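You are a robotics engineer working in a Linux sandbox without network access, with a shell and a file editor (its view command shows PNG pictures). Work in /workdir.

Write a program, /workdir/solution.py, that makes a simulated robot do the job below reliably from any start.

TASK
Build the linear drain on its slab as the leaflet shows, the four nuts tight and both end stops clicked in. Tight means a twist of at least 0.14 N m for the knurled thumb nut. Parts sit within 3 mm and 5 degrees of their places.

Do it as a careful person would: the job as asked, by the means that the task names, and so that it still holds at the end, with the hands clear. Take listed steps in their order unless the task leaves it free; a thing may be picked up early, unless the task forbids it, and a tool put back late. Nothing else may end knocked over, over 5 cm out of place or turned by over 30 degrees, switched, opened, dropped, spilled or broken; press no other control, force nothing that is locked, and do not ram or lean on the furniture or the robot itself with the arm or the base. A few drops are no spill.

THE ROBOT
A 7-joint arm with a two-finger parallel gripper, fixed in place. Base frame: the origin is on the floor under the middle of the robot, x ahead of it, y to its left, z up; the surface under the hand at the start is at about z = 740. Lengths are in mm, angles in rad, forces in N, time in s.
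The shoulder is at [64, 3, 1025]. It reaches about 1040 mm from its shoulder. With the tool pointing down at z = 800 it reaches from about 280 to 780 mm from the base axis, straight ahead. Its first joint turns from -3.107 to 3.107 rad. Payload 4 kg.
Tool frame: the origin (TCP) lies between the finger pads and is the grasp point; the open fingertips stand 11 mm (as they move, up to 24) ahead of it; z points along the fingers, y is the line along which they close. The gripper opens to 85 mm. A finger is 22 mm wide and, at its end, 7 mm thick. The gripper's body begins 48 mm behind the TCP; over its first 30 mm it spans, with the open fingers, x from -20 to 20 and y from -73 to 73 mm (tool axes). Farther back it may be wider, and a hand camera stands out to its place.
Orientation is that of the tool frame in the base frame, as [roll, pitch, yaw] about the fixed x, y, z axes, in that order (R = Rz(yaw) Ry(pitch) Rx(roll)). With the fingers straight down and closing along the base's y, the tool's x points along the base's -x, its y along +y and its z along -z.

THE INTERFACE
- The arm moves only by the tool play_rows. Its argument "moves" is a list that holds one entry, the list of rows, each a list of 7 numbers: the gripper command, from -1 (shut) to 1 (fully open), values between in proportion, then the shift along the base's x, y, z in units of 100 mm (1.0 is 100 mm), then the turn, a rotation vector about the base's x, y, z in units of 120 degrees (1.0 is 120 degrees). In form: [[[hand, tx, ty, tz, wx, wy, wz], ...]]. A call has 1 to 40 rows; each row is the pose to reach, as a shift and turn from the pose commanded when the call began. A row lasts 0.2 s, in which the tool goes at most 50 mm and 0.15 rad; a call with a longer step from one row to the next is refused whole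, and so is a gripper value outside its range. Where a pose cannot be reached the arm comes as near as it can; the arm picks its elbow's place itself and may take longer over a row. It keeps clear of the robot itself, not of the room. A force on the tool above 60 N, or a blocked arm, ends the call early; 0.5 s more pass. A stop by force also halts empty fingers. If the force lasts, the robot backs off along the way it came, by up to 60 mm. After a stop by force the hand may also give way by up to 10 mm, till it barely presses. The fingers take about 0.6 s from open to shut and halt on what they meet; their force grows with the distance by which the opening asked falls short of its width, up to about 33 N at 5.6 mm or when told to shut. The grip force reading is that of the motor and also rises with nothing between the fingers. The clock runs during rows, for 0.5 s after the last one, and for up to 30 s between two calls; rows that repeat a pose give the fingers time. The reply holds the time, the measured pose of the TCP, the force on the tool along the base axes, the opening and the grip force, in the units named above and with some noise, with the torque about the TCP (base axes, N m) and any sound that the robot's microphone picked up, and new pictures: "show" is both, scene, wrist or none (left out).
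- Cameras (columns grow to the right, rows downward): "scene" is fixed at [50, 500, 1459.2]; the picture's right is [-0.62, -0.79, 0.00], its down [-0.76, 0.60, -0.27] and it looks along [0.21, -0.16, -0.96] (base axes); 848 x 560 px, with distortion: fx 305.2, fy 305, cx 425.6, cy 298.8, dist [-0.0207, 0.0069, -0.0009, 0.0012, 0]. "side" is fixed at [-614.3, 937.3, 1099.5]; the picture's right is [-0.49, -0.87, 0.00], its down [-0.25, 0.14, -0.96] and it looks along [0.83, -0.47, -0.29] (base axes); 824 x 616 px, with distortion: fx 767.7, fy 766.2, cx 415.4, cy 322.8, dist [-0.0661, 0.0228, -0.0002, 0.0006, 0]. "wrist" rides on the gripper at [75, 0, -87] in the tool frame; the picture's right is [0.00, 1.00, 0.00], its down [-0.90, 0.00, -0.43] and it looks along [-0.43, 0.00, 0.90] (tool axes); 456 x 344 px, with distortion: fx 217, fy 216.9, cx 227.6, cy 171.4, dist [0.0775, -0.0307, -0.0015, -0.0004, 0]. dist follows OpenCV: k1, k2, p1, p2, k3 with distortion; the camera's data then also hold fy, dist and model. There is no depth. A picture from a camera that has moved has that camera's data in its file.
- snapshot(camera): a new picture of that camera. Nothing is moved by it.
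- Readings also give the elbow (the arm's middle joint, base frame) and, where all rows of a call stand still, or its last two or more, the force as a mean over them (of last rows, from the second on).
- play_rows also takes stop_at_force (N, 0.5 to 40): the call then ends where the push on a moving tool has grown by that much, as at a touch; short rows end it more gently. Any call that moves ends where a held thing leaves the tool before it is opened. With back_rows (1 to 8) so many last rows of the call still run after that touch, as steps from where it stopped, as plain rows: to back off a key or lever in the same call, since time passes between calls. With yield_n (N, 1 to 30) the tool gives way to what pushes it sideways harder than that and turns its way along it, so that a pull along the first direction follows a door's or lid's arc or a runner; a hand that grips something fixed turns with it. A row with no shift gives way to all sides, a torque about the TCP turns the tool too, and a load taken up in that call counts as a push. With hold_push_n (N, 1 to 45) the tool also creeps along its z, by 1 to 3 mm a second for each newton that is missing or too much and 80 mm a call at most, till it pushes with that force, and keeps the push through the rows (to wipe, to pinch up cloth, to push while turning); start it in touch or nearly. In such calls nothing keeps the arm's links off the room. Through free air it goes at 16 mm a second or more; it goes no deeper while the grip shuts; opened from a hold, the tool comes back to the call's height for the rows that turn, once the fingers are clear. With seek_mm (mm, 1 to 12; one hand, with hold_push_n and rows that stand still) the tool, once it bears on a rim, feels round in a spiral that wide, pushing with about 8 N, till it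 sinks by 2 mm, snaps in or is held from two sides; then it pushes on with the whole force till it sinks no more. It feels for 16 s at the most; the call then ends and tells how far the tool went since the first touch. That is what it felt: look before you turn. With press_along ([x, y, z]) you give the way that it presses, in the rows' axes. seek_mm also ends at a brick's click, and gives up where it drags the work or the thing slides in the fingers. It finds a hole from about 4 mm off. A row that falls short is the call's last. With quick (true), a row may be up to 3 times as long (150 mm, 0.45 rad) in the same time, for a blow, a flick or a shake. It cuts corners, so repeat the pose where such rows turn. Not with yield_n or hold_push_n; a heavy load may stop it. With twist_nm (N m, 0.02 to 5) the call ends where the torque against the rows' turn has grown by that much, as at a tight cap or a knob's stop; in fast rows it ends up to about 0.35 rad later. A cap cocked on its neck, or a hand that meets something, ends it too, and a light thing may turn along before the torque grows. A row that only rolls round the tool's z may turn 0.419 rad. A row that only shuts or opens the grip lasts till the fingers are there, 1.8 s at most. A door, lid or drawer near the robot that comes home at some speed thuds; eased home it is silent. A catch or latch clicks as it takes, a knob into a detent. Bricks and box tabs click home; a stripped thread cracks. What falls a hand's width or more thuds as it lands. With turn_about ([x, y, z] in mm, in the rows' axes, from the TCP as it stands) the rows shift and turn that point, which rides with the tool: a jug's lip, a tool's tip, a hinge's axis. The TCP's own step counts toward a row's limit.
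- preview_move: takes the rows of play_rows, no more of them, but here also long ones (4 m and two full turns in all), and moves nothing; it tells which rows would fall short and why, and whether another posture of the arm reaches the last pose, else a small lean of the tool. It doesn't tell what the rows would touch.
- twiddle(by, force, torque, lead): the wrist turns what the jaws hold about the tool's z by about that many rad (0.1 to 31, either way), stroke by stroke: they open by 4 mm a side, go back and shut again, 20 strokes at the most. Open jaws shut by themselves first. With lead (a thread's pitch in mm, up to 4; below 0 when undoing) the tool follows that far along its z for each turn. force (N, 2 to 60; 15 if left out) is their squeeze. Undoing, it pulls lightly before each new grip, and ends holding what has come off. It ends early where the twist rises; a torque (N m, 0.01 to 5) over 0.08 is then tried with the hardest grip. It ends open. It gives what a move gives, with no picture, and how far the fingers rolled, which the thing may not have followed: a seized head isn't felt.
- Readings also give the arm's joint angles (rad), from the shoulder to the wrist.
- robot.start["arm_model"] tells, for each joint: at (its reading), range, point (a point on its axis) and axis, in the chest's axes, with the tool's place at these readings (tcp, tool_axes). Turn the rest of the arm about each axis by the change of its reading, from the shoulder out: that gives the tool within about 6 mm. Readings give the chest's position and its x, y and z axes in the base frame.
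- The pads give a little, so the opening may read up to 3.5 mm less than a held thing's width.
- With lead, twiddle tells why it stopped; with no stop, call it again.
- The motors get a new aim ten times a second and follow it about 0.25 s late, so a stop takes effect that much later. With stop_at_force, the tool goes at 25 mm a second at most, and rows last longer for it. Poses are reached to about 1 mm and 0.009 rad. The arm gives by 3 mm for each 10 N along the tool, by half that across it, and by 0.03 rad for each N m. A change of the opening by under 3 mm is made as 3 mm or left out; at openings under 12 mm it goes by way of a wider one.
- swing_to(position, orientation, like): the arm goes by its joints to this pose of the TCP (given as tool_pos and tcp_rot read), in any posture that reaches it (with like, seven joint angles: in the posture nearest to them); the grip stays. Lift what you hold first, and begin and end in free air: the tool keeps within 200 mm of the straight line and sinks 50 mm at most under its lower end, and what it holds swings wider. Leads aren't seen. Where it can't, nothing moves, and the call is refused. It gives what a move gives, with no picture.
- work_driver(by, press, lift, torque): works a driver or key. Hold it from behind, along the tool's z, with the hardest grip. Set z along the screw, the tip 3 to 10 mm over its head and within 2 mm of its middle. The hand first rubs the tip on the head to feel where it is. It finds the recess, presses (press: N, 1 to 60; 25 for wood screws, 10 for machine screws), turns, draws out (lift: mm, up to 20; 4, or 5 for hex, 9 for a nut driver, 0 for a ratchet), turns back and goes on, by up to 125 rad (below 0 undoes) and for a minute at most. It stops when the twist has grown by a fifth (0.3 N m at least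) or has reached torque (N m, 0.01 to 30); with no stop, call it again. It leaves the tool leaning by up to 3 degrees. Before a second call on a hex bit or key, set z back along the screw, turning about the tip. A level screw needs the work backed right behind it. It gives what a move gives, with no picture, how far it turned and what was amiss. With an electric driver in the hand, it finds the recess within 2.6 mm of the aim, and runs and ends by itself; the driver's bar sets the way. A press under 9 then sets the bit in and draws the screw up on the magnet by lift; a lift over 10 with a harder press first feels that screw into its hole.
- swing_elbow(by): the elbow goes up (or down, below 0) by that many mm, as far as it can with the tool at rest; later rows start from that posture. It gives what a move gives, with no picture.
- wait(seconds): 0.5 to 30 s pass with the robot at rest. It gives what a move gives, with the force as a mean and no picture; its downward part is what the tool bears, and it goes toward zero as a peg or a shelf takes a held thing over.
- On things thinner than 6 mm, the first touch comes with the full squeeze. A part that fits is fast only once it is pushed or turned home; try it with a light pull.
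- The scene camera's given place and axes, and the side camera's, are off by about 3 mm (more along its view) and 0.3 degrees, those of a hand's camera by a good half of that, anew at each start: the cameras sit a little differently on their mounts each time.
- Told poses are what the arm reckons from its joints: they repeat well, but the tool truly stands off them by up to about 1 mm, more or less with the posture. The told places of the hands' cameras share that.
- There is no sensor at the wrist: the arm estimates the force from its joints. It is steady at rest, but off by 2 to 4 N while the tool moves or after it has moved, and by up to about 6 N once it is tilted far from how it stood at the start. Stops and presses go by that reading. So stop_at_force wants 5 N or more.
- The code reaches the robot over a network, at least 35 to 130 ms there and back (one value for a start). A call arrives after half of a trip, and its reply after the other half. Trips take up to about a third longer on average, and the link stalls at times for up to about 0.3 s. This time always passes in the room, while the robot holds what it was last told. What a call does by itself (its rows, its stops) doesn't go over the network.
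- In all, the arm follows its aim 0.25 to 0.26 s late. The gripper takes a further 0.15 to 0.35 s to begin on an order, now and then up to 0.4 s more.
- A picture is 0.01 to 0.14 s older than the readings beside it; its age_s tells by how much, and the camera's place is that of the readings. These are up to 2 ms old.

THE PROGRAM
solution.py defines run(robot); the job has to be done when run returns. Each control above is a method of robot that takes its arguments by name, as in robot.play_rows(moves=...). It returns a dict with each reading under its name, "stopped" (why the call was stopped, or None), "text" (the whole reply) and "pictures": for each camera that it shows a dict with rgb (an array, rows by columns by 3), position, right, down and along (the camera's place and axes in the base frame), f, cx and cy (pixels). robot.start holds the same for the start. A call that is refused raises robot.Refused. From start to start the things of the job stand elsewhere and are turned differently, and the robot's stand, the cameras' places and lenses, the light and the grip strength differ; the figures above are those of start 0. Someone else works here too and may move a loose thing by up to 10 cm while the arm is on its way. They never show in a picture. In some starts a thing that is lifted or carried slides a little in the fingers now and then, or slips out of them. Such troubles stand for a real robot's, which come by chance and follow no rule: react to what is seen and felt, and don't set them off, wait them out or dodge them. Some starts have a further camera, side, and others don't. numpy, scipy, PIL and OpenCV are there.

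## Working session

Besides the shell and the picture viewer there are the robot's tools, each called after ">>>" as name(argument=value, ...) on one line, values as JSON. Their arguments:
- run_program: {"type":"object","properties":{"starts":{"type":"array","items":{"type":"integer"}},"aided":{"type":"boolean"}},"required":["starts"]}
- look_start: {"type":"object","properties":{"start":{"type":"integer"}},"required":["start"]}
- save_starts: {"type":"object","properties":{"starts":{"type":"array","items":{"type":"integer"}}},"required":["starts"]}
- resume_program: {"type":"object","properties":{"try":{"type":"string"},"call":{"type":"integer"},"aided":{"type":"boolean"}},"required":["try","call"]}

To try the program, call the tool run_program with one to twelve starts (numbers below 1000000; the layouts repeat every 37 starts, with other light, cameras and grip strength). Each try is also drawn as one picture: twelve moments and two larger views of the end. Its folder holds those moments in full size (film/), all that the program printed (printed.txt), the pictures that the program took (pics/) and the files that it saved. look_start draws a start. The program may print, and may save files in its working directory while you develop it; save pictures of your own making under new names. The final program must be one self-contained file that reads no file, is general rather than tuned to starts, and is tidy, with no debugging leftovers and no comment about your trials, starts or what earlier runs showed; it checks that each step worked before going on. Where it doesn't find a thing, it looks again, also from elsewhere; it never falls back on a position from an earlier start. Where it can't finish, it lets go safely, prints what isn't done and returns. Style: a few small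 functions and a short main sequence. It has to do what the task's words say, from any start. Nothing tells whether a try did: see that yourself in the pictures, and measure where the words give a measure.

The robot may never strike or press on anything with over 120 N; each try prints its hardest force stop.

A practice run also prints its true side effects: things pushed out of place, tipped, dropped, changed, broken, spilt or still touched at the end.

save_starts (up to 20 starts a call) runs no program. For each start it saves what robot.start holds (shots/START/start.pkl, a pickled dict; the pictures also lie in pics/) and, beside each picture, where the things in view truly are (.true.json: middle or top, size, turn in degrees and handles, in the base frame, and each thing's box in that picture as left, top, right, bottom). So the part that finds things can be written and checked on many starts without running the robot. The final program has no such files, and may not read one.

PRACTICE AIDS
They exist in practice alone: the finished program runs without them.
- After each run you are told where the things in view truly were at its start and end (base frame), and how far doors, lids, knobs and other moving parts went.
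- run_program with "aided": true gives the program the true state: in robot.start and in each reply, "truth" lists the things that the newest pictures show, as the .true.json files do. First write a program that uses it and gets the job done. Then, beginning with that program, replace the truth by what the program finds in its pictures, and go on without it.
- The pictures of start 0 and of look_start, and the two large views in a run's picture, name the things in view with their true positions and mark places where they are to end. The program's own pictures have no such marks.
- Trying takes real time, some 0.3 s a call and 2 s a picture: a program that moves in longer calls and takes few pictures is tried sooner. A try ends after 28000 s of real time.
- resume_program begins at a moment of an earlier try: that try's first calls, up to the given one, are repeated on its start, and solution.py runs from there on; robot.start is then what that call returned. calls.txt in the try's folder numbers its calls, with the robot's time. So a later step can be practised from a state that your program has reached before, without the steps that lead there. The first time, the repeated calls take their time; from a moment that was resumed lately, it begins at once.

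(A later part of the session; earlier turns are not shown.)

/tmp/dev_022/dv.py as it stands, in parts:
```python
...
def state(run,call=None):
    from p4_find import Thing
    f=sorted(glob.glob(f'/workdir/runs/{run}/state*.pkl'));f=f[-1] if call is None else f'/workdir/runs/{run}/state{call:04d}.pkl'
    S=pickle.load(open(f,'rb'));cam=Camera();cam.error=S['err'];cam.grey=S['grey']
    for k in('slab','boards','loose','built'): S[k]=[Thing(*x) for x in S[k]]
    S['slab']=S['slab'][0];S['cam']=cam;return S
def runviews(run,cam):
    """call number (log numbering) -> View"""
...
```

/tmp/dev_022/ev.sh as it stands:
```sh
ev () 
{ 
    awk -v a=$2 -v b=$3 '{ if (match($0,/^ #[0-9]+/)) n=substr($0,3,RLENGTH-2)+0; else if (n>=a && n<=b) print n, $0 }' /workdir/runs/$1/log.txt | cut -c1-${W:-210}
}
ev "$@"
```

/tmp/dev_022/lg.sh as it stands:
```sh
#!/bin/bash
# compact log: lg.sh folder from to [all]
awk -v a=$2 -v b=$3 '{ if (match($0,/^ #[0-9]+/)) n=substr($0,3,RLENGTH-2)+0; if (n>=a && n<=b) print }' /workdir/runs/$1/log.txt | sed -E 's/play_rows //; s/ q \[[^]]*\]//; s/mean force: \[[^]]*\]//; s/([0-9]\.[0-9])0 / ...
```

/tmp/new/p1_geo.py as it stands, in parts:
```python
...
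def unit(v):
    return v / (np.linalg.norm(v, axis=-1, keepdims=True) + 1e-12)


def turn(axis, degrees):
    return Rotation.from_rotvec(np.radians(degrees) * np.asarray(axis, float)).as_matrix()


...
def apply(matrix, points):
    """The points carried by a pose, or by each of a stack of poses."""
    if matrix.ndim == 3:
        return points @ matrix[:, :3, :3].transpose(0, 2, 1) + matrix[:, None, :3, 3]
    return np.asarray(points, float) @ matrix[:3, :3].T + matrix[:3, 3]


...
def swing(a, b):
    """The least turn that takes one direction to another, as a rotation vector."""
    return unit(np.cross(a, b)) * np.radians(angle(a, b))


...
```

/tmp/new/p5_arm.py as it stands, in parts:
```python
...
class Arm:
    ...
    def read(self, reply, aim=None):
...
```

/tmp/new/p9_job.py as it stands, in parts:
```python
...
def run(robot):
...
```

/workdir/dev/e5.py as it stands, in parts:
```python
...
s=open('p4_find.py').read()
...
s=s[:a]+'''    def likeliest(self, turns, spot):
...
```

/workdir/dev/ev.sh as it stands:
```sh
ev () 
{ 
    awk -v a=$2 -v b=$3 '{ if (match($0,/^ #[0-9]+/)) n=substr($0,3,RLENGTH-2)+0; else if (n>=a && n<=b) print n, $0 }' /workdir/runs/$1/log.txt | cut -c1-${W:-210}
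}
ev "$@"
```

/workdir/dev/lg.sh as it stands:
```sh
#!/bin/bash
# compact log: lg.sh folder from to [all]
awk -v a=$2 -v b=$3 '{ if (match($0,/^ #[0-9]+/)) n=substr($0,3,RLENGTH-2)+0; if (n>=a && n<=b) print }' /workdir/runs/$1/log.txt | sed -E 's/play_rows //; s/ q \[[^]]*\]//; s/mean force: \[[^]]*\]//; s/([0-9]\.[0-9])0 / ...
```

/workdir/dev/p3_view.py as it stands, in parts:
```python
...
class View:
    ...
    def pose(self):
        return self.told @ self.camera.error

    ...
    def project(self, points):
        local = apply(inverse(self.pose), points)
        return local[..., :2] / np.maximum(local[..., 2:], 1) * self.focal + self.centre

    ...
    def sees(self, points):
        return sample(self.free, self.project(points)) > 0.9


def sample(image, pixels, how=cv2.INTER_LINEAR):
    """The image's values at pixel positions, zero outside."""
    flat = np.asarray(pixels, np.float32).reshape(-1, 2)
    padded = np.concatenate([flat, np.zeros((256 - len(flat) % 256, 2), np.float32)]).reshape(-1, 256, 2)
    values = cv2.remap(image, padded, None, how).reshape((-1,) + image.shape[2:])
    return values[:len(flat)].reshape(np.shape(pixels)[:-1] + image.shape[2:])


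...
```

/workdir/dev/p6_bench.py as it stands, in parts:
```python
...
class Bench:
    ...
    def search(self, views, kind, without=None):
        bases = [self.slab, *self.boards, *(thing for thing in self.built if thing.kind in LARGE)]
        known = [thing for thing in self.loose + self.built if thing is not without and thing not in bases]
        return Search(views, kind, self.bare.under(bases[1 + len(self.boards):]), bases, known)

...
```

View /workdir/dev/m1.png

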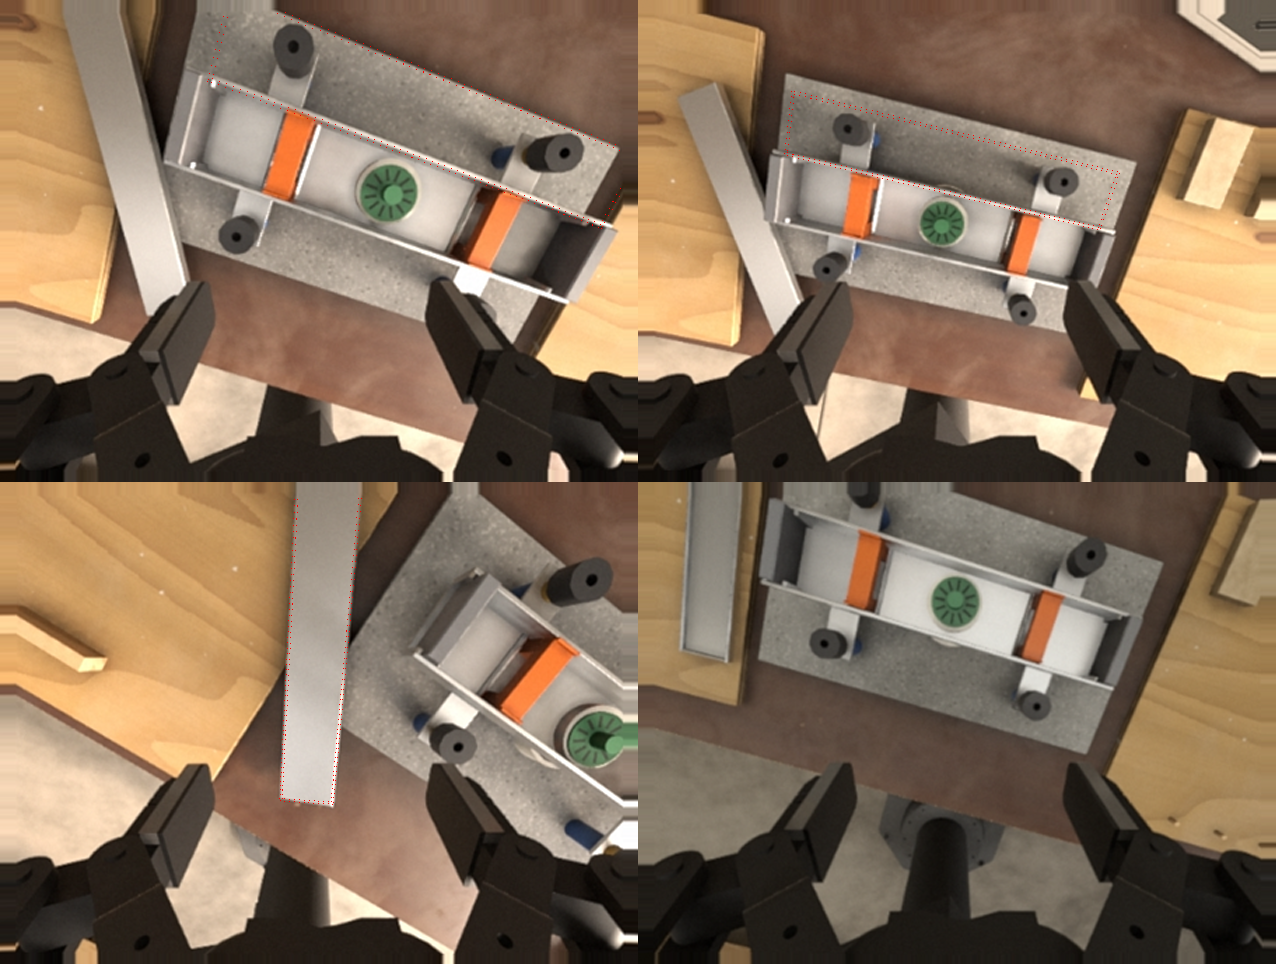

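```bash
cd /workdir/dev; ./lg.sh 026_start17 598 606 all | cut -c1-200; ./lg.sh 026_start17 643 650 all | cut -c1-200; grep -l "carrier is not in the fingers" /workdir/runs/*/log.txt | sed 's/.*runs.//;s/.log.txt//' | tr '\n' ' '; echo; grep -h "^building <carrier" /workdir/runs/02*/log.txt | awk '{for(i=1;i<=NF;i++) if($i ~ /^s[0-9].*>$/) print $(i+1),$(i+2),$(i+3)}' | sort -n | awk '{printf "%s/%s ", $1,$2}'
```

```text
 #598 t2107.4 [195.6 715.5 792.3] F [0.8 -2.4 -1.9] w 85.1 g 0.0 
 #599 {'show': 'wrist'} t2108.2 [195.8 715.6 792.3] F [1. -2.6 -1.8] w 85.1 g 0.0  
refit <carrier [199.9 719.3 756.8] z[-0. -0. 1.] x46.9 s0.77> [0.3 -0.28 -0.15 0. -0. 0.09]
refit <carrier [199.6 719.4 756.7] z[0. 0. 1.] x46.7 s0.82> [-0.31 0.05 -0.08 -0. 0. -0.16]
 #600 t2110.3 [195.8 715.5 792.3] F [0. -2.3 -0.6] w 60.4 g 0.0  
 #601 {'stop_at_force': 8} t2112.1 [195.5 715.5 776.] F [1.5 -3. -0.4] w 60.4 g 0.1 
 #602 t2113.9 [195.5 715.5 776.1] F [1.1 -2.7 -1.6] w 45.6 g 40.4  
 #603 t2115.3 [196.1 715.4 791.4] F [1.7 -2.3 -3.] w 45.6 g 40.6 
 #604 t2116.5 [196.7 714.8 862.8] F [1.2 -1.8 -2.1] w 0.0 g 20.6 stopped in row 4: the held thing left the tool; the commanded pose is now the measured one STOP
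MISHAP the carrier is not in the fingers
 #605 t2118.4 [196.7 714.8 862.7] F [1.2 -2.3 -1.8] w 60.0 g 0.0  
 #606 t2120.0 [196.9 714.2 892.5] F [1.3 -1.5 -1.6] w 59.7 g 0.0 
 #643 t2201.6 [197. 718. 791.7] F [1.1 -1.5 -0.9] w 85.1 g 0.1 
 #644 {'show': 'wrist'} t2202.4 [197.4 718.2 792.5] F [1.1 -1.5 -0.5] w 85.1 g 0.2  
refit <carrier [199.7 720.2 756.7] z[0. 0. 1.] x46.8 s0.81> [0.33 -0.31 -0.18 -0. 0. -0.]
refit <carrier [199.4 720.2 756.7] z[-0. -0. 1.] x46.7 s0.81> [-0.27 0.03 -0.04 0. -0. -0.12]
 #645 t2204.4 [197.4 718.2 791.5] F [0.5 -1.9 -1.4] w 60.4 g 0.2  
 #646 {'stop_at_force': 8} t2206.0 [197. 718. 776.1] F [0.3 -2.5 -0.8] w 60.4 g 0.1 
 #647 t2208.1 [197.3 718.4 776.4] F [1.1 -2.1 -1.5] w 46.0 g 40.3  
 #648 t2209.3 [197.8 718. 791.6] F [1.9 -0.8 -2.5] w 46.0 g 40.7 
 #649 t2210.7 [200.1 716. 861.7] F [-0.2 -1.5 -1.1] w 0.0 g 29.0 stopped in row 4: the held thing left the tool; the commanded pose is now the measured one STOP
MISHAP the carrier is not in the fingers
 #650 t2212.5 [200.3 715.9 861.9] F [0.3 -2.2 -1.6] w 60.4 g 0.0  
021_start87 022_start104 022_start99 023_start112 023_start117 024_start132 026_start1014 026_start133 026_start17 
0.18/60 0.18/60 0.18/60 0.18/60 0.18/60 0.18/60 0.18/60 0.18/60 0.18/60 0.18/60 0.18/60 0.18/60 0.18/60 0.18/60 0.18/60 0.18/60 0.18/60 0.18/60 0.18/60 0.18/60 0.18/60 0.18/60 0.19/60 0.19/60 0.19/60 0.19/60 0.19/60 0.19/60 0.19/60 0.19/60 0.19/60 0.19/60 0.19/60 0.19/60 0.19/60 0.19/60 0.19/60 0.19/60 0.19/60 0.19/60 0.19/60 0.19/60 0.19/60 0.19/60 0.19/60 0.19/60 0.19/60 0.19/60 0.20/60 0.20/60 0.20/60 0.20/60 0.22/60 0.30/60 0.33/60 0.33/60 0.42/60 0.47/60 0.48/60 0.48/60 0.53/60 0.55/60 0.61/60 0.61/60 0.70/60 0.71/60 0.74/60 0.81/60 0.91/60 1.00/60 1.03/60 1.09/60 1.12/60 1.13/60 1.14/60 1.62/53 1.62/60 1.63/60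 2.11/60 2.25/60 2.26/60 2.26/60 2.26/60 2.26/60 2.26/60 2.35/60 2.47/60 2.47/60 2.49/60 2.77/60 3.68/60 4.01/60 
```

```bash
cd /workdir/dev; cat > t58.py <<'E'
import glob,re
for f in sorted(glob.glob('/workdir/runs/0[12]*/log.txt')):
    L=open(f).read().split('\n');run=f.split('/')[-2]
    if int(run[:3])<19: continue
    last=None
    for i,l in enumerate(L):
        if l.startswith(('building','turning')): last=l;k0=i
        if 'left the tool' in l and last:
            calls=[x for x in L[k0:i+1] if x.startswith(' #')]
            p=lambda s:[float(v) for v in re.search(r't[\d.]+ \[([^\]]*)\]',s).group(1).split()]
            a,b=p(calls[-2]),p(calls[-1]);row=re.search(r'row (\d+)',l)
            m=re.match(r'(\w+) <([a-z ]+) \[.*?s[\d.]+> ([\d.]+)',last)
            print(run,calls[-1].split()[0],m.group(1)[0],m.group(2),'cost',m.group(3),'n',len(calls),'row',row and row.group(1),'dz %.0f dxy %.0f'%(b[2]-a[2],((b[0]-a[0])**2+(b[1]-a[1])**2)**.5),'grip',re.search(r' w ([\d.]+) g ([\d.]+)',calls[-2]).groups())
E
python3 t58.py
```

```text
019_start62 #57 b sleeve cost 0.03 n 7 row 16 dz 45 dxy 382 grip ('17.60', '35.70')
019_start62 #109 b sleeve cost 0.32 n 7 row 5 dz 47 dxy 16 grip ('17.20', '36.10')
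019_start65 #73 b sleeve cost 0.01 n 7 row 5 dz 46 dxy 43 grip ('17.20', '27.90')
019_start65 #153 b sleeve cost 0.03 n 10 row 10 dz -20 dxy 1 grip ('17.60', '27.70')
019_start65 #401 b end stop cost 0.43 n 6 row 4 dz 19 dxy 0 grip ('10.00', '28.00')
020_start79 #40 b seal cost 0.01 n 7 row 7 dz 25 dxy 146 grip ('9.90', '28.50')
020_start79 #96 b sleeve cost 0.05 n 10 row 8 dz -15 dxy 0 grip ('16.70', '27.20')
020_start79 #385 b sieve cost 0.01 n 7 row 11 dz 72 dxy 239 grip ('11.60', '27.90')
020_start85 #198 b nut cost 0.11 n 7 row 4 dz 26 dxy 3 grip ('22.40', '36.30')
021_start89 #57 b sleeve cost 0.01 n 7 row 15 dz 44 dxy 320 grip ('18.20', '38.70')
021_start91 #57 b sleeve cost 0.02 n 7 row 15 dz 46 dxy 332 grip ('16.70', '34.10')
021_start91 #126 t sleeve cost 4.30 n 7 row 19 dz -1 dxy 20 grip ('16.30', '33.90')
021_start91 #392 b sieve cost 0.00 n 7 row 8 dz 71 dxy 151 grip ('11.00', '34.10')
021_start98 #511 b strip cost 0.95 n 7 row 3 dz 78 dxy 0 grip ('38.90', '38.40')
022_start102 #506 b strip cost 0.16 n 7 row 4 dz 73 dxy 8 grip ('38.90', '42.10')
022_start102 #527 b strip cost 0.35 n 7 row 17 dz 74 dxy 116 grip ('38.90', '41.90')
022_start104 #418 b carrier cost 0.18 n 7 row 14 dz 69 dxy 152 grip ('45.60', '24.70')
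022_start106 #74 b sleeve cost 0.07 n 7 row 3 dz 46 dxy 0 grip ('18.00', '36.30')
022_start106 #268 t nut cost 8.81 n 6 row 5 dz 32 dxy 1 grip ('28.00', '36.70')
022_start106 #507 b strip cost 0.14 n 6 row 3 dz 16 dxy 0 grip ('38.80', '36.70')
022_start106 #528 b strip cost 0.72 n 7 row 4 dz 73 dxy 11 grip ('38.80', '36.10')
022_start109 #58 b sleeve cost 0.01 n 7 row 6 dz 46 dxy 88 grip ('18.00', '22.90')
022_start109 #187 b nut cost 0.01 n 7 row 8 dz 62 dxy 139 grip ('22.30', '23.00')
022_start110 #56 b sleeve cost 0.00 n 6 row 4 dz 20 dxy 0 grip ('17.20', '23.80')
022_start110 #495 b bridge cost 1.70 n 7 row 9 dz 64 dxy 156 grip ('15.80', '23.90')
022_start99 #394 b carrier cost 0.18 n 7 row 4 dz 70 dxy 0 grip ('45.50', '41.60')
023_start112 #405 b carrier cost 0.19 n 7 row 3 dz 71 dxy 1 grip ('46.00', '35.90')
023_start114 #305 b end stop cost 0.03 n 7 row 4 dz 58 dxy 0 grip ('10.00', '24.60')
023_start114 #548 b strip cost 0.13 n 7 row 9 dz 77 dxy 71 grip ('38.80', '24.40')
023_start117 #545 b strip cost 1.10 n 6 row 3 dz 15 dxy 0 grip ('38.80', '41.90')
023_start119 #40 b seal cost 0.01 n 7 row 11 dz 22 dxy 247 grip ('9.90', '33.70')
023_start121 #40 b seal cost 0.02 n 7 row 4 dz 24 dxy 61 grip ('9.70', '26.30')
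023_start121 #408 b trap cost 0.04 n 7 row 7 dz 70 dxy 97 grip ('44.00', '27.10')
024_start123 #450 t bridge cost 4.76 n 7 row 20 dz 17 dxy 46 grip ('50.90', '40.20')
024_start123 #585 b strip cost 0.22 n 7 row 5 dz 77 dxy 8 grip ('38.80', '40.60')
024_start125 #134 b channel cost 0.49 n 6 row 5 dz 26 dxy 1 grip ('58.00', '21.80')
024_start125 #179 b channel cost 0.73 n 7 row 9 dz 14 dxy 129 grip ('58.00', '21.50')
024_start126 #476 b strip cost 0.14 n 7 row 6 dz 77 dxy 69 grip ('38.80', '27.20')
024_start127 #476 b strip cost 0.47 n 7 row 4 dz 78 dxy 24 grip ('38.70', '22.70')
024_start130 #217 b nut cost 0.02 n 7 row 11 dz 61 dxy 240 grip ('21.90', '38.10')
024_start130 #496 b bridge cost 0.08 n 7 row 8 dz 71 dxy 148 grip ('15.90', '38.00')
024_start132 #263 t nut cost 15.17 n 7 row 34 dz -0 dxy 135 grip ('22.80', '43.10')
024_start132 #498 b carrier cost 0.18 n 6 row 3 dz 16 dxy 1 grip ('45.50', '42.70')
026_start1014 #40 b seal cost 0.01 n 7 row 5 dz 25 dxy 69 grip ('10.50', '30.70')
026_start1014 #256 t nut cost 3.23 n 7 row 11 dz -4 dxy 24 grip ('21.20', '31.20')
026_start1014 #495 b carrier cost 0.19 n 7 row 11 dz 70 dxy 110 grip ('45.60', '30.60')
026_start133 #345 b end stop cost 0.06 n 7 row 7 dz 69 dxy 108 grip ('10.00', '32.10')
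026_start133 #652 b carrier cost 0.19 n 7 row 4 dz 70 dxy 1 grip ('46.00', '31.50')
026_start138 #466 b strip cost 0.51 n 6 row 3 dz 15 dxy 0 grip ('38.90', '43.20')
026_start17 #172 b channel cost 1.47 n 6 row 5 dz 29 dxy 0 grip ('58.10', '39.80')
026_start17 #604 b carrier cost 2.26 n 7 row 4 dz 71 dxy 1 grip ('45.60', '40.60')
026_start17 #649 b carrier cost 2.47 n 7 row 4 dz 70 dxy 3 grip ('46.00', '40.70')
026_start17 #679 b carrier cost 2.11 n 5 row 3 dz 7 dxy 2 grip ('60.40', '0.00')
```

```bash
cd /workdir/dev; W=170 bash ev.sh 026_start138 436 520 | grep -v 's0.00>' | head -50; grep -h "^inspected strip" /workdir/runs/02*/log.txt | awk '{print $NF}' | sort -n | tr '\n' ' '; echo;  grep -h "^inspected carrier" /workdir/runs/02*/log.txt | awk '{print $NF}' | sort -n | tr '\n' ' '
```

```text
436 refit <carrier [188.1 633.2 756.7] z[0. 0. 1.] x39.0 s1.02> [0.96 0.43 -0.15 -0. 0. 0.37]
436 building <carrier [188.1 633.2 756.7] z[0. 0. 1.] x39.0 s1.02> 0.20 60 60 38.97 134.81
438 refit <carrier [188.5 632.7 756.9] z[-0. -0. 1.] x39.0 s0.86> [0.41 -0.5 0.18 0. -0. 0.02]
438 refit <carrier [188.4 632.8 756.7] z[0. 0. 1.] x38.9 s0.99> [-0.09 0.13 -0.21 -0. 0. -0.08]
444 host [0.09 0.29 -0.01 0.01] 0.41 328.27
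446 lowered [0.06 0.38 -0.34]
450 inspected carrier [-0.59 0.03 -0.71 -0.02] 1.01
450 heard 
453 pressed -0.50
454 short [-0.13 0.16 3.47]
457 pressed -0.39
458 STATE 458 built 17 loose 3 cpu 97
460 refit <strip [646.7 427.5 758.5] z[-0. -0. 1.] x44.9 s1.13> [-0.25 -0.22 -0.25 0. -0. -0.14]
460 refit <strip [699.7 374.3 758.4] z[-0. 0. 1.] x44.9 s0.98> [-0.24 -0.32 -0.23 -0. -0. -0.11]
460 building <strip [646.7 427.5 758.5] z[-0. -0. 1.] x44.9 s1.13> 0.51 53 53 44.91 134.80
462 refit <strip [646.6 427.5 758.5] z[0. 0. 1.] x45.0 s1.09> [-0.09 -0.02 -0.04 -0. 0. 0.13]
462 refit <strip [646.7 427.5 758.4] z[-0. -0. 1.] x45.0 s1.16> [0.04 0.01 -0.03 0. -0. -0.05]
466 MISHAP the strip is not in the fingers
470 relocated [0.03 -0.19 -0. 0. -0. 0.07] 0.90
472 inspected strip [-1.9 1.23 -0.16 -0.05] 0.61
472 heard 
480 inspected strip [0.77 -1.27 -0.17 -0.02] 0.61
488 inspected strip [-1.74 1.11 -0.17 -0.04] 0.61
496 inspected strip [-1.69 1.21 -0.16 -0.02] 0.61
499 pressed -2.29
500 STATE 500 built 18 loose 2 cpu 99
502 refit <strip [699.7 374.3 758.5] z[0. -0. 1.] x44.9 s1.12> [-0.07 0. 0.03 0. 0. -0.04]
502 refit <strip [752.7 321.1 758.4] z[0. 0. 1.] x44.9 s0.97> [-0.35 -0.75 0.78 -0.32 0.33 0.15]
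502 building <strip [699.7 374.3 758.5] z[0. -0. 1.] x44.9 s1.12> 0.60 53 53 44.90 134.80
504 refit <strip [699.7 374.6 758.5] z[-0. 0. 1.] x45.0 s1.06> [0.04 0.23 -0.01 -0. -0. 0.09]
504 refit <strip [699.7 374.4 758.3] z[0. -0. 1.] x45.0 s1.15> [-0.04 -0.13 -0.14 0. 0. -0.02]
510 held strip [1.54 0.05 -1.19 2.7] 0.82 [-0.38 -0.26 2.13 -0.73] 0.77
510 host [0.81 -0.73 -0.01 -0.07] 0.60 204.25
512 short [-0.49 -0.38 -3.03]
512 lowered [0.49 0.38 2.03]
514 short [0.9 0.55 3.25]
516 inspected strip [0.88 -1.31 0. -0.12] 1.00
516 heard 
0.34 0.35 0.38 0.38 0.38 0.43 0.43 0.43 0.44 0.44 0.44 0.45 0.45 0.47 0.47 0.47 0.50 0.53 0.55 0.56 0.56 0.57 0.61 0.61 0.61 0.61 0.61 0.68 0.73 0.74 0.76 0.76 0.77 0.78 0.78 0.81 0.82 0.82 0.82 0.83 0.85 0.85 0.86 0.86 0.87 0.87 0.87 0.87 0.88 0.88 0.88 0.88 0.88 0.89 0.89 0.89 0.89 0.89 0.89 0.89 0.90 0.90 0.90 0.90 0.90 0.90 0.90 0.90 0.91 0.91 0.91 0.91 0.91 0.91 0.91 0.91 0.92 0.92 0.92 0.92 0.92 0.93 0.93 0.93 0.94 0.94 0.94 0.94 0.94 0.94 0.94 0.94 0.94 0.95 0.95 0.95 0.95 0.95 0.95 0.95 0.95 0.95 0.95 0.96 0.96 0.96 0.96 0.97 0.97 0.97 0.97 0.97 0.97 0.97 0.97 0.97 0.97 0.97 0.98 0.98 0.98 0.98 0.98 0.98 0.98 0.98 0.98 0.98 0.98 0.98 0.98 0.98 0.98 0.99 0.99 0.99 0.99 0.99 0.99 0.99 0.99 1.00 1.00 1.00 1.00 1.00 1.00 1.00 1.00 1.00 1.00 1.00 1.00 1.00 1.01 1.01 1.01 1.01 1.01 1.01 1.01 1.01 1.01 1.01 1.01 1.01 1.02 1.02 1.02 1.02 1.02 1.02 1.02 1.02 1.02 1.02 1.02 1.02 1.02 1.03 1.03 1.03 1.03 1.03 1.03 1.03 1.03 1.03 1.03 1.03 1.03 1.03 1.03 1.03 1.03 1.03 1.03 1.03 1.04 1.04 1.04 1.04 1.04 1.04 1.04 1.04 1.04 1.05 1.05 1.05 1.05 1.05 1.05 1.05 1.05 1.05 1.05 1.05 1.05 1.05 1.05 1.06 1.06 1.06 1.06 1.06 1.06 1.06 1.07 1.07 1.07 1.07 1.07 1.07 1.07 1.07 1.07 1.07 1.07 1.08 1.08 1.08 1.08 1.08 1.08 1.08 1.09 1.09 1.09 1.09 1.09 1.10 1.10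 1.10 1.11 1.13 
0.27 0.29 0.31 0.32 0.32 0.33 0.33 0.34 0.39 0.40 0.40 0.41 0.43 0.46 0.46 0.52 0.52 0.52 0.53 0.53 0.55 0.56 0.59 0.59 0.59 0.60 0.77 0.78 0.78 0.78 0.80 0.80 0.81 0.83 0.86 0.86 0.87 0.87 0.88 0.88 0.88 0.88 0.89 0.89 0.89 0.89 0.90 0.91 0.92 0.93 0.93 0.94 0.94 0.95 0.95 0.95 0.95 0.95 0.96 0.96 0.96 0.96 0.96 0.97 0.97 0.97 0.98 0.98 0.98 0.98 0.98 0.98 0.98 0.98 0.98 0.99 0.99 0.99 0.99 0.99 0.99 0.99 1.00 1.00 1.00 1.00 1.00 1.00 1.01 1.01 1.01 1.01 1.01 1.01 
```

```bash
cd /workdir/dev; cat p3_view.py; cat devlog.py
```

```text
from p2_shapes import *


# ---------------------------------------------------------------- pictures and fitting

# Ranges of warmth, greenness and lightness, as logarithms against the slab's grey.
TINTS = {
    'pale': ((-0.3, 0.3), (-0.08, 0.08), (-0.3, 0.45)),
    'brown': ((0.14, 0.68), (-0.11, 0.11), (-2, 0.6)),
    'wood': ((0.36, 0.65), (0.01, 0.11), (-1.0, 0.3)),
    'blue': ((-2, -0.2), (-0.2, 0.05), (-2, 0.5)),
    'green': ((-0.4, 0.2), (0.12, 1), (-2, 0.5)),
    'orange': ((0.68, 3), (-0.2, 0.13), (-1.8, 0.5)),
    'stone': ((0.16, 0.37), (0.005, 0.085), (-0.15, 0.6)),
    'white': ((-0.16, 0.18), (-0.05, 0.07), (-0.3, 1)),
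    'steel': ((-0.16, 0.16), (-0.05, 0.05), (-0.7, 1)),
    'grey': ((-0.2, 0.24), (-0.033, 0.04), (-1.3, 0.12)),
    'black': ((-0.16, 0.28), (-0.033, 0.04), (-3, -0.38)),
    'glossy': ((-0.16, 0.28), (-0.033, 0.04), (-3, -0.15)),
    'brass': ((0.58, 2), (0.06, 0.4), (-1.6, 0.6)),
}


class Camera:
    """What is learnt about the hand's camera: its mounting error and the colour of the light."""

    def __init__(self):
        self.error, self.grey = np.eye(4), np.full(3, 165.0)


class View:
    """One picture of the hand's camera, freed of distortion, with the fingers masked out."""

    def __init__(self, picture, tool, width, camera):
        axes = np.array([picture['right'], picture['down'], picture['along']]).T
        self.told, self.tool, self.camera = pose(picture['position'], Rotation.from_matrix(axes).as_matrix()), tool, camera
        self.focal = np.array([picture['f'], picture.get('fy', picture['f'])])
        self.centre = np.array([picture['cx'], picture['cy']])
        lens = np.r_[np.c_[np.diag(self.focal), self.centre], [Z]]
        size = picture['rgb'].shape[1::-1]
        maps = cv2.initUndistortRectifyMap(lens, np.array(picture.get('dist', [0] * 5), float), None, lens, size, cv2.CV_32F)
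        self.rgb = cv2.remap(picture['rgb'].astype(np.float32), *maps, cv2.INTER_CUBIC, borderMode=cv2.BORDER_REPLICATE)
        free = cv2.remap(np.ones(size[::-1], np.uint8), *maps, cv2.INTER_NEAREST)
        for block in finger_blocks(width):
            corners = self.project(apply(tool, box(*block)[0]))
            cv2.fillConvexPoly(free, cv2.convexHull(corners.round().astype(np.int32)), 0)
        self.free = cv2.erode(free, np.ones((5, 5), np.uint8), borderValue=0).astype(np.float32)

    def tint(self, name):
        """How well each pixel matches a named colour, from 0 to 1. Overexposed channels are made up to suit it."""
        smooth = cv2.GaussianBlur(self.rgb, (0, 0), 0.7).clip(0)
        red, green, blue = np.log(smooth / self.camera.grey + 0.08).transpose(2, 0, 1)
        warmth, greenness = np.mean(TINTS[name][:2], 1).clip((-1, -0.005), (1.1, 0.06))
        green = np.where(smooth[..., 1] > 246, np.maximum(green, blue + greenness + warmth / 2), green)
        red = np.where(smooth[..., 0] > 246, np.maximum(red, 2 * (green - greenness) - blue), red)
        match = self.free.copy()
        for value, (low, high), soft in zip((red - blue, green - (red + blue) / 2, (red + green + blue) / 3),
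                                            TINTS[name], (0.08, 0.03, 0.2)):
            match *= (np.minimum(value - low, high - value) / soft + 0.5).clip(0, 1)
        return match

    @cached_property
    def grain(self):
        """The way across the picture's edges, as cosine and sine of twice its angle."""
        smooth = np.log(cv2.GaussianBlur(self.rgb, (0, 0), 0.6).clip(0) + 25)
        across, down = (cv2.Sobel(smooth, cv2.CV_32F, k, 1 - k) / 8 for k in (1, 0))
        double = np.dstack([(across ** 2 - down ** 2).sum(2), 2 * (across * down).sum(2)])
        return cv2.GaussianBlur(double * (self.free / ((across ** 2 + down ** 2).sum(2) + 0.004))[..., None], (0, 0), 1)

    @property
    def pose(self):
        return self.told @ self.camera.error

    @property
    def eye(self):
        return self.pose[:3, 3]

    def project(self, points):
        local = apply(inverse(self.pose), points)
        return local[..., :2] / np.maximum(local[..., 2:], 1) * self.focal + self.centre

    def on_level(self, pixels, height):
        rays = np.c_[(np.asarray(pixels) - self.centre) / self.focal, np.ones(len(pixels))] @ self.pose[:3, :3].T
        return self.eye + rays * (height - self.eye[2]) / np.minimum(rays[:, 2:], -0.05)

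    def sees(self, points):
        return sample(self.free, self.project(points)) > 0.9


def sample(image, pixels, how=cv2.INTER_LINEAR):
    """The image's values at pixel positions, zero outside."""
    flat = np.asarray(pixels, np.float32).reshape(-1, 2)
    padded = np.concatenate([flat, np.zeros((256 - len(flat) % 256, 2), np.float32)]).reshape(-1, 256, 2)
    values = cv2.remap(image, padded, None, how).reshape((-1,) + image.shape[2:])
    return values[:len(flat)].reshape(np.shape(pixels)[:-1] + image.shape[2:])


def in_sight(view, points, blockers):
    """Which points are in the picture and hidden by none of the blocking things."""
    seen = view.sees(points)
    for thing in blockers:
        eye, local = apply(inverse(thing.pose), view.eye), apply(inverse(thing.pose), points)
        near = seen & (np.linalg.norm(np.cross(unit(local - eye), eye), axis=1) < thing.shape.radius)
        if near.any():
            seen[near] = thing.shape.depth(eye, local[near]) > 0.99
    return seen


def edge_matches(view, shape, place, reach, blockers):
    """For each visible edge point: the way across it, how far off the picture's edge is, its strength and weight."""
    index, _ = shape.edges(apply(inverse(place), view.eye))
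    index = index[in_sight(view, apply(place, shape.points[index]), blockers)]
    points = apply(place, shape.points[index])
    pixels = view.project(points)
    stretch = view.project(points + shape.stretches[index] @ place[:3, :3].T) - pixels
    along = unit(stretch)
    across = along[:, ::-1] * (-1, 1)
    steps = np.arange(-reach - 1, reach + 1.1, 0.5)
    lines = pixels[:, None] + steps[:, None] * across[:, None]
    ahead, middle, behind = (sample(view.rgb, lines + k * along[:, None], cv2.INTER_CUBIC) for k in (1, 0, -1))
    profile = (ahead + middle + behind) / 3
    slope = np.linalg.norm(profile[:, 2:] - profile[:, :-2], axis=2)
    askew = np.linalg.norm(ahead - behind, axis=2)[:, 2:-2] / 2
    before, peak, after = slope[:, :-2], slope[:, 1:-1], slope[:, 2:]
    clear = np.maximum(peak - askew - 1, 0) * (peak >= before) * (peak > after) * (sample(view.free, lines[:, 2:-2]) > 0.5)
    if shape.shiny:
        outward = view.project(points + (shape.left + shape.right)[index] * (1, 1, 0) @ place[:3, :3].T) - pixels
        clear *= (profile[:, 3:-1] - profile[:, 1:-3]).sum(2) * np.sum(outward * across, 1)[:, None] < 0
    strength = clear / (clear + 4 + 0.03 * profile[:, 2:-2].sum(2) / 3)
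    offsets = steps[2:-2] + 0.25 * (before - after) / np.minimum(before - 2 * peak + after, -1e-6)
    best = np.arange(len(index)), (strength ** 2 * np.exp(-(steps[2:-2] / reach) ** 2)).argmax(1)
    return points, across, offsets[best].clip(-reach, reach), strength[best], np.linalg.norm(stretch, axis=1).clip(0, 4)


def edge_slopes(view, points, across, middle):
    """How edge points move across their edges as the thing, and as the camera, shifts and turns."""
    local = apply(inverse(view.pose), points)
    flat = across * view.focal / local[:, 2:]
    slope = np.c_[flat, -np.sum(flat * local[:, :2], 1) / local[:, 2]]
    outer = slope @ view.pose[:3, :3].T
    return np.c_[outer, np.cross(points - middle, outer), -slope, -np.cross(local, slope)]


def fit(views, shape, start, slack, reach=4, blockers=(), axes=np.eye(3), calibrate=False):
    """Lays a shape's edges on those of the pictures. slack is the doubt in mm and degrees along and about the axes.

    Returns the pose, the share of its edges that the pictures bear out and their length in pixels."""
    spread = np.r_[slack[:3], np.radians(slack[3:]), np.array([3, 3, 3, 0.005, 0.005, 0.005]) * calibrate] + 1e-7
    basis = np.kron(np.diag([1, 1, 0, 0]), axes) + np.kron(np.diag([0, 0, 1, 1]), np.eye(3))
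    place, camera, state = start, views[0].camera, np.zeros(12)
    if calibrate:
        state[6:] = difference(camera.error, np.eye(4)) / spread[6:]
    for span in np.maximum(np.round(2 * reach * np.array([1, 1, 0.7, 0.5, 0.3, 0, 0])) / 2, 1.5):
        matches = [edge_matches(view, shape, place, span, blockers) for view in views]
        slopes = np.concatenate([edge_slopes(view, *match[:2], place[:3, 3]) for view, match in zip(views, matches)])
        slopes = slopes @ basis * spread
        offsets, strength, length = (np.concatenate([match[k] for match in matches]) for k in (2, 3, 4))
        step = np.zeros(12)
        for scale in (span, span / 2, span / 3, span / 3):
            weights = length * strength ** 2 / (1 + ((offsets - slopes @ step) / scale) ** 2) ** 2 / (4 * scale)
            step = np.linalg.solve((slopes.T * weights) @ slopes + np.eye(12), (slopes.T * weights) @ offsets - state)
        state += step
        change = basis @ (state * spread)
        place = nudged(start, change[:6])
        if calibrate:
            camera.error = nudged(np.eye(4), change[6:])
    borne = length * strength * np.exp(-((offsets - slopes @ step) / 0.9) ** 2)
    return place, borne.sum() / (length.sum() + 20), length.sum()
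import numpy as np,os,time,pickle,re
import cv2; cv2.setNumThreads(1)
try:
    from threadpoolctl import threadpool_limits; threadpool_limits(1)
except Exception: pass
np.set_printoptions(precision=2,suppress=True,linewidth=250)
class DEV:
    out=None;calls=0
def note(*a):
    t=' '.join(f'{x:.2f}' if isinstance(x,(float,np.floating)) else str(x) for x in a)
    t=re.sub(r' +',' ',t).replace('[ ','[').replace(' ]',']')
    if DEV.out=='print': print(t)
    elif DEV.out is None:
        with open('log.txt','a') as f: print(t,file=f)
def note_reply(name,r,options):
    DEV.calls+=1
    rest=[l for l in r['text'].split('\n') if not l.startswith(('chest','elbow','joint','time','tool_pos','tcp_rot','wrist_','width','gripper_f')) and l.strip()]
    note(f'  #{DEV.calls}',name,{k:v for k,v in options.items() if k not in('moves','position','orientation','like')} or '',f"t{r['time']}",np.array(r['tool_pos']),'F',np.array(r['wrist_force']),'w',r['width'],'g',r['gripper_force'],'q',np.round(r['joint angles'],1),re.sub(r'; the commanded pose.*?got','',' | '.join(rest))[:400],'STOP' if r['stopped'] else '')
def keep(name,x):
    pickle.dump(x,open(name+'.pkl','wb'))
def save_state(b,first=False):
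    if not os.path.exists('grounds.npz'): np.savez_compressed('grounds.npz',bare=b.bare.heights.astype(np.float32),room=b.room.heights.astype(np.float32),inset=b.bare.inset.astype(np.float16))
    t=lambda L:[(x.kind,x.pose,x.score) for x in L]
    keep(f'state{DEV.calls:04d}',dict(slab=t([b.slab]),boards=t(b.boards),loose=t(b.loose),built=t(b.built),err=b.arm.camera.error,grey=b.arm.camera.grey,middle=b.bare.middle,aim=b.arm.aim,opening=b.arm.opening))
    note('STATE',DEV.calls,'built',len(b.built),'loose',len(b.loose),f'cpu {time.process_time():.0f}')
def load_state(G,arm,folder,call):
    S=pickle.load(open(f'/workdir/runs/{folder}/state{call:04d}.pkl','rb'));N=np.load(f'/workdir/runs/{folder}/grounds.npz')
    b=G['Bench'].__new__(G['Bench']);t=lambda L:[G['Thing'](*x) for x in L]
    b.arm=arm;b.slab=t(S['slab'])[0];b.boards=t(S['boards']);b.loose=t(S['loose']);b.built=t(S['built']);b.mishaps=0;b.refuted=[];b.load=None;b.luck=np.random.default_rng(1)
    inset=N['inset'].astype(np.float32);b.bare=G['Ground'](S['middle'],N['bare'],inset);b.room=G['Ground'](S['middle'],N['room'],inset)
    arm.camera.error=S['err'];arm.camera.grey=S['grey'];arm.opening=S['opening'];DEV.calls=call
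    return b
def dev_bench(G,arm,work):
    """On a resumed try, loads the state named in /workdir/dev/resume.txt."""
    if arm.robot.start['time']<1:
        import json; json.dump(arm.robot.start.get('truth'),open('truth.json','w'));return None
    folder,call=open('/workdir/dev/resume.txt').read().split();b=load_state(G,arm,folder,int(call));del work[:len(b.built)];return b
```

```bash
cd /workdir/dev; cat > t59.py <<'E'
from dv import *
from p9_job import *
def plain(view,place):
    pts=apply(place,[(x,y,0) for x in range(-112,113,2) for y in range(-12,13,3)]);pts=pts[view.sees(pts)]
    if len(pts)<50: return (np.nan,)*3
    g=np.linalg.norm(sample(view.grain,view.project(pts)),axis=1)
    return g.mean(),(g>.25).mean(),len(pts)/1017
for run in sys.argv[1:]:
    S=state(run);V=runviews(run,S['cam']);last=None;out=[]
    for l in open(f'/workdir/runs/{run}/log.txt'):
        if l.startswith(' #') and "'show'" in l: last=int(l.split()[0][1:])
        m=re.match(r'(refit|found carrier \[.*?\] [\d.]+) <carrier \[(.*?)\] z\[(.*?)\] x([-\d.]+) s([\d.]+)',l)
        if m and float(m.group(5))>.54:
            p=np.array(m.group(2).split(),float);z=unit(np.array(m.group(3).split(),float));P=pose(p,Rotation.from_rotvec(swing(Z,z)).as_matrix()@turn(Z,float(m.group(4))))
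            a=plain(V[last],P)
            if a[2]>.3: out.append(f"{m.group(1)[0]}{last} z{p[2]:.0f} s{m.group(5)} {a[0]:.3f}/{a[1]:.2f}")
    print(run,'; '.join(list(dict.fromkeys(out))[:26]))
E
python3 t59.py 021_start87 022_start104 022_start99 023_start112 023_start117 024_start132 026_start1014 026_start133 026_start17 026_start135 026_start136 026_start137 026_start30 026_start141
```

```text
021_start87 f19 z757 s0.97 0.044/0.00; r127 z757 s1.00 0.027/0.00; r407 z757 s0.94 0.030/0.00; r409 z755 s1.01 0.025/0.00; r409 z757 s0.94 0.025/0.00; r433 z825 s0.61 0.303/0.41; r449 z823 s0.60 0.301/0.43; r451 z825 s0.62 0.331/0.49; r451 z823 s0.62 0.333/0.48; r460 z824 s0.61 0.299/0.43; r462 z826 s0.62 0.316/0.48; r462 z823 s0.63 0.319/0.49; r471 z823 s0.60 0.293/0.42; r487 z825 s0.61 0.302/0.41; r489 z821 s0.55 0.323/0.50
022_start104 f19 z757 s0.98 0.028/0.00; r140 z757 s0.90 0.027/0.00; r411 z757 s0.85 0.027/0.00; r413 z753 s1.00 0.027/0.01; r413 z757 s0.85 0.028/0.01; f430 z804 s0.59 0.219/0.28; f430 z828 s1.00 0.024/0.00; r432 z826 s0.90 0.029/0.00; r434 z827 s0.98 0.025/0.01; r434 z827 s1.00 0.025/0.00
022_start99 f19 z756 s0.98 0.016/0.00; r115 z756 s0.96 0.011/0.00; r387 z756 s0.89 0.032/0.00; r389 z753 s1.03 0.025/0.00; r389 z756 s0.91 0.025/0.00; f406 z756 s0.87 0.023/0.00; r408 z756 s0.90 0.030/0.00; r410 z753 s1.03 0.025/0.00; r410 z756 s0.91 0.025/0.00
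023_start112 f19 z756 s0.95 0.029/0.00; r115 z756 s0.97 0.030/0.00; r398 z756 s0.86 0.030/0.00; r400 z756 s0.79 0.020/0.00; r400 z756 s0.85 0.020/0.00; f417 z824 s0.55 0.214/0.27; f417 z817 s0.72 0.219/0.28; f417 z824 s0.70 0.215/0.27; f417 z815 s0.63 0.186/0.24; f417 z817 s0.66 0.197/0.26; f417 z815 s0.62 0.197/0.26; f417 z814 s0.70 0.230/0.29; f441 z756 s0.92 0.032/0.00; r443 z756 s0.89 0.030/0.00; r445 z753 s0.97 0.017/0.00; r445 z756 s0.87 0.018/0.00; r469 z825 s0.76 0.007/0.00; r471 z825 s0.80 0.023/0.01; r471 z825 s0.79 0.023/0.01; r483 z825 s0.76 0.007/0.00; r485 z825 s0.78 0.023/0.01; r485 z825 s0.80 0.023/0.01; r509 z825 s0.70 0.007/0.00; r511 z825 s0.80 0.017/0.01; r511 z825 s0.75 0.017/0.00; r535 z824 s0.70 0.009/0.00
023_start117 f19 z756 s0.96 0.033/0.00; r140 z756 s0.94 0.067/0.00; r448 z756 s0.84 0.027/0.00; r450 z752 s1.02 0.030/0.00; r450 z754 s1.08 0.029/0.00; f459 z756 s0.75 0.079/0.07; f459 z756 s0.86 0.031/0.00; f459 z756 s0.78 0.032/0.00; r461 z756 s0.84 0.029/0.00; r463 z752 s1.06 0.027/0.00; r463 z753 s1.08 0.028/0.00; f472 z753 s1.04 0.022/0.00; r474 z756 s0.84 0.030/0.00; r476 z752 s1.01 0.029/0.00; r476 z756 s0.84 0.029/0.00; r488 z756 s0.83 0.028/0.00; r490 z752 s0.99 0.028/0.00; r490 z756 s0.83 0.028/0.00
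024_start132 f19 z757 s0.83 0.018/0.00; r129 z757 s0.91 0.015/0.00; r492 z757 s0.81 0.041/0.02; r494 z757 s0.69 0.032/0.00; r494 z757 s0.79 0.032/0.00; f510 z824 s0.70 0.213/0.27; f510 z757 s0.88 0.022/0.00; r512 z757 s0.79 0.041/0.02; r514 z753 s0.90 0.031/0.00; r514 z757 s0.77 0.032/0.01
026_start1014 f19 z758 s0.95 0.028/0.00; r136 z758 s0.97 0.036/0.00; r488 z758 s0.87 0.026/0.00; r490 z755 s1.04 0.025/0.00; r490 z757 s0.90 0.025/0.00; f507 z758 s0.72 0.027/0.01; f507 z824 s0.73 0.171/0.19; f507 z823 s0.82 0.226/0.29; r509 z824 s0.58 0.261/0.39; r511 z824 s0.61 0.252/0.37; r511 z818 s0.62 0.247/0.37; f520 z758 s0.65 0.075/0.11; f520 z758 s0.64 0.080/0.11; f520 z816 s0.71 0.249/0.35; f520 z758 s0.62 0.075/0.11; f520 z816 s0.67 0.210/0.27; f520 z816 s0.72 0.246/0.34; f544 z758 s0.73 0.012/0.00; f544 z760 s0.78 0.012/0.00; r546 z758 s0.70 0.009/0.00; r548 z758 s0.70 0.009/0.00; r550 z758 s0.71 0.010/0.00; r552 z758 s0.71 0.009/0.00; r554 z758 s0.70 0.009/0.00; r556 z758 s0.71 0.010/0.00; r558 z758 s0.70 0.009/0.00
026_start133 f19 z756 s0.68 0.001/0.00; r129 z756 s0.98 0.001/0.00; r645 z756 s0.87 0.003/0.00; r647 z756 s0.79 0.003/0.00; r647 z756 s0.87 0.003/0.00; f664 z823 s0.66 0.185/0.22; f664 z756 s0.77 0.008/0.00; f664 z823 s0.61 0.219/0.28; f664 z756 s0.69 0.009/0.00; f664 z814 s0.55 0.183/0.21; f664 z821 s0.68 0.166/0.19; r666 z756 s0.88 0.005/0.00; r668 z756 s0.76 0.012/0.00; r668 z756 s0.84 0.012/0.00
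026_start17 f19 z757 s0.71 0.031/0.00; r166 z757 s0.90 0.012/0.00; r210 z757 s0.90 0.012/0.00; r597 z757 s0.78 0.041/0.01; r599 z757 s0.77 0.066/0.06; r599 z757 s0.82 0.066/0.06; f616 z814 s0.60 0.168/0.20; f616 z814 s0.68 0.229/0.30; f616 z814 s0.66 0.196/0.25; f616 z823 s0.73 0.174/0.20; f616 z823 s0.62 0.235/0.31; f616 z823 s0.62 0.200/0.26; f640 z756 s0.87 0.026/0.00; r642 z757 s0.77 0.042/0.02; r644 z757 s0.81 0.050/0.02; f661 z823 s0.71 0.216/0.28; f661 z757 s0.69 0.066/0.06; f661 z823 s0.71 0.217/0.28; f661 z823 s0.78 0.162/0.18; f661 z823 s0.79 0.174/0.19; f661 z823 s0.66 0.189/0.23; r663 z823 s0.59 0.223/0.32; r665 z822 s0.56 0.235/0.32; r665 z821 s0.60 0.239/0.33; r674 z821 s0.59 0.230/0.33; r676 z816 s0.59 0.230/0.30
026_start135 f19 z756 s0.89 0.032/0.00; r473 z756 s0.85 0.028/0.00; r475 z753 s1.02 0.030/0.00; r475 z756 s0.84 0.030/0.00
026_start136 f19 z756 s0.98 0.016/0.00; r114 z756 s0.95 0.011/0.00; r384 z756 s0.93 0.042/0.03; r386 z753 s0.97 0.028/0.00; r386 z756 s0.88 0.028/0.00
026_start137 f19 z757 s0.76 0.034/0.00; r141 z757 s0.90 0.022/0.00; r412 z757 s0.75 0.040/0.00; r414 z753 s0.93 0.031/0.00; r414 z757 s0.76 0.032/0.00
026_start30 f19 z756 s0.84 0.027/0.00; r141 z757 s0.98 0.018/0.00; r415 z756 s0.93 0.034/0.00; r417 z756 s0.83 0.032/0.00; r417 z756 s0.94 0.032/0.00
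026_start141 f19 z756 s0.96 0.026/0.00; r144 z756 s0.99 0.016/0.00; r417 z756 s0.99 0.037/0.00; r419 z754 s1.04 0.032/0.00; r419 z756 s0.98 0.032/0.00
```

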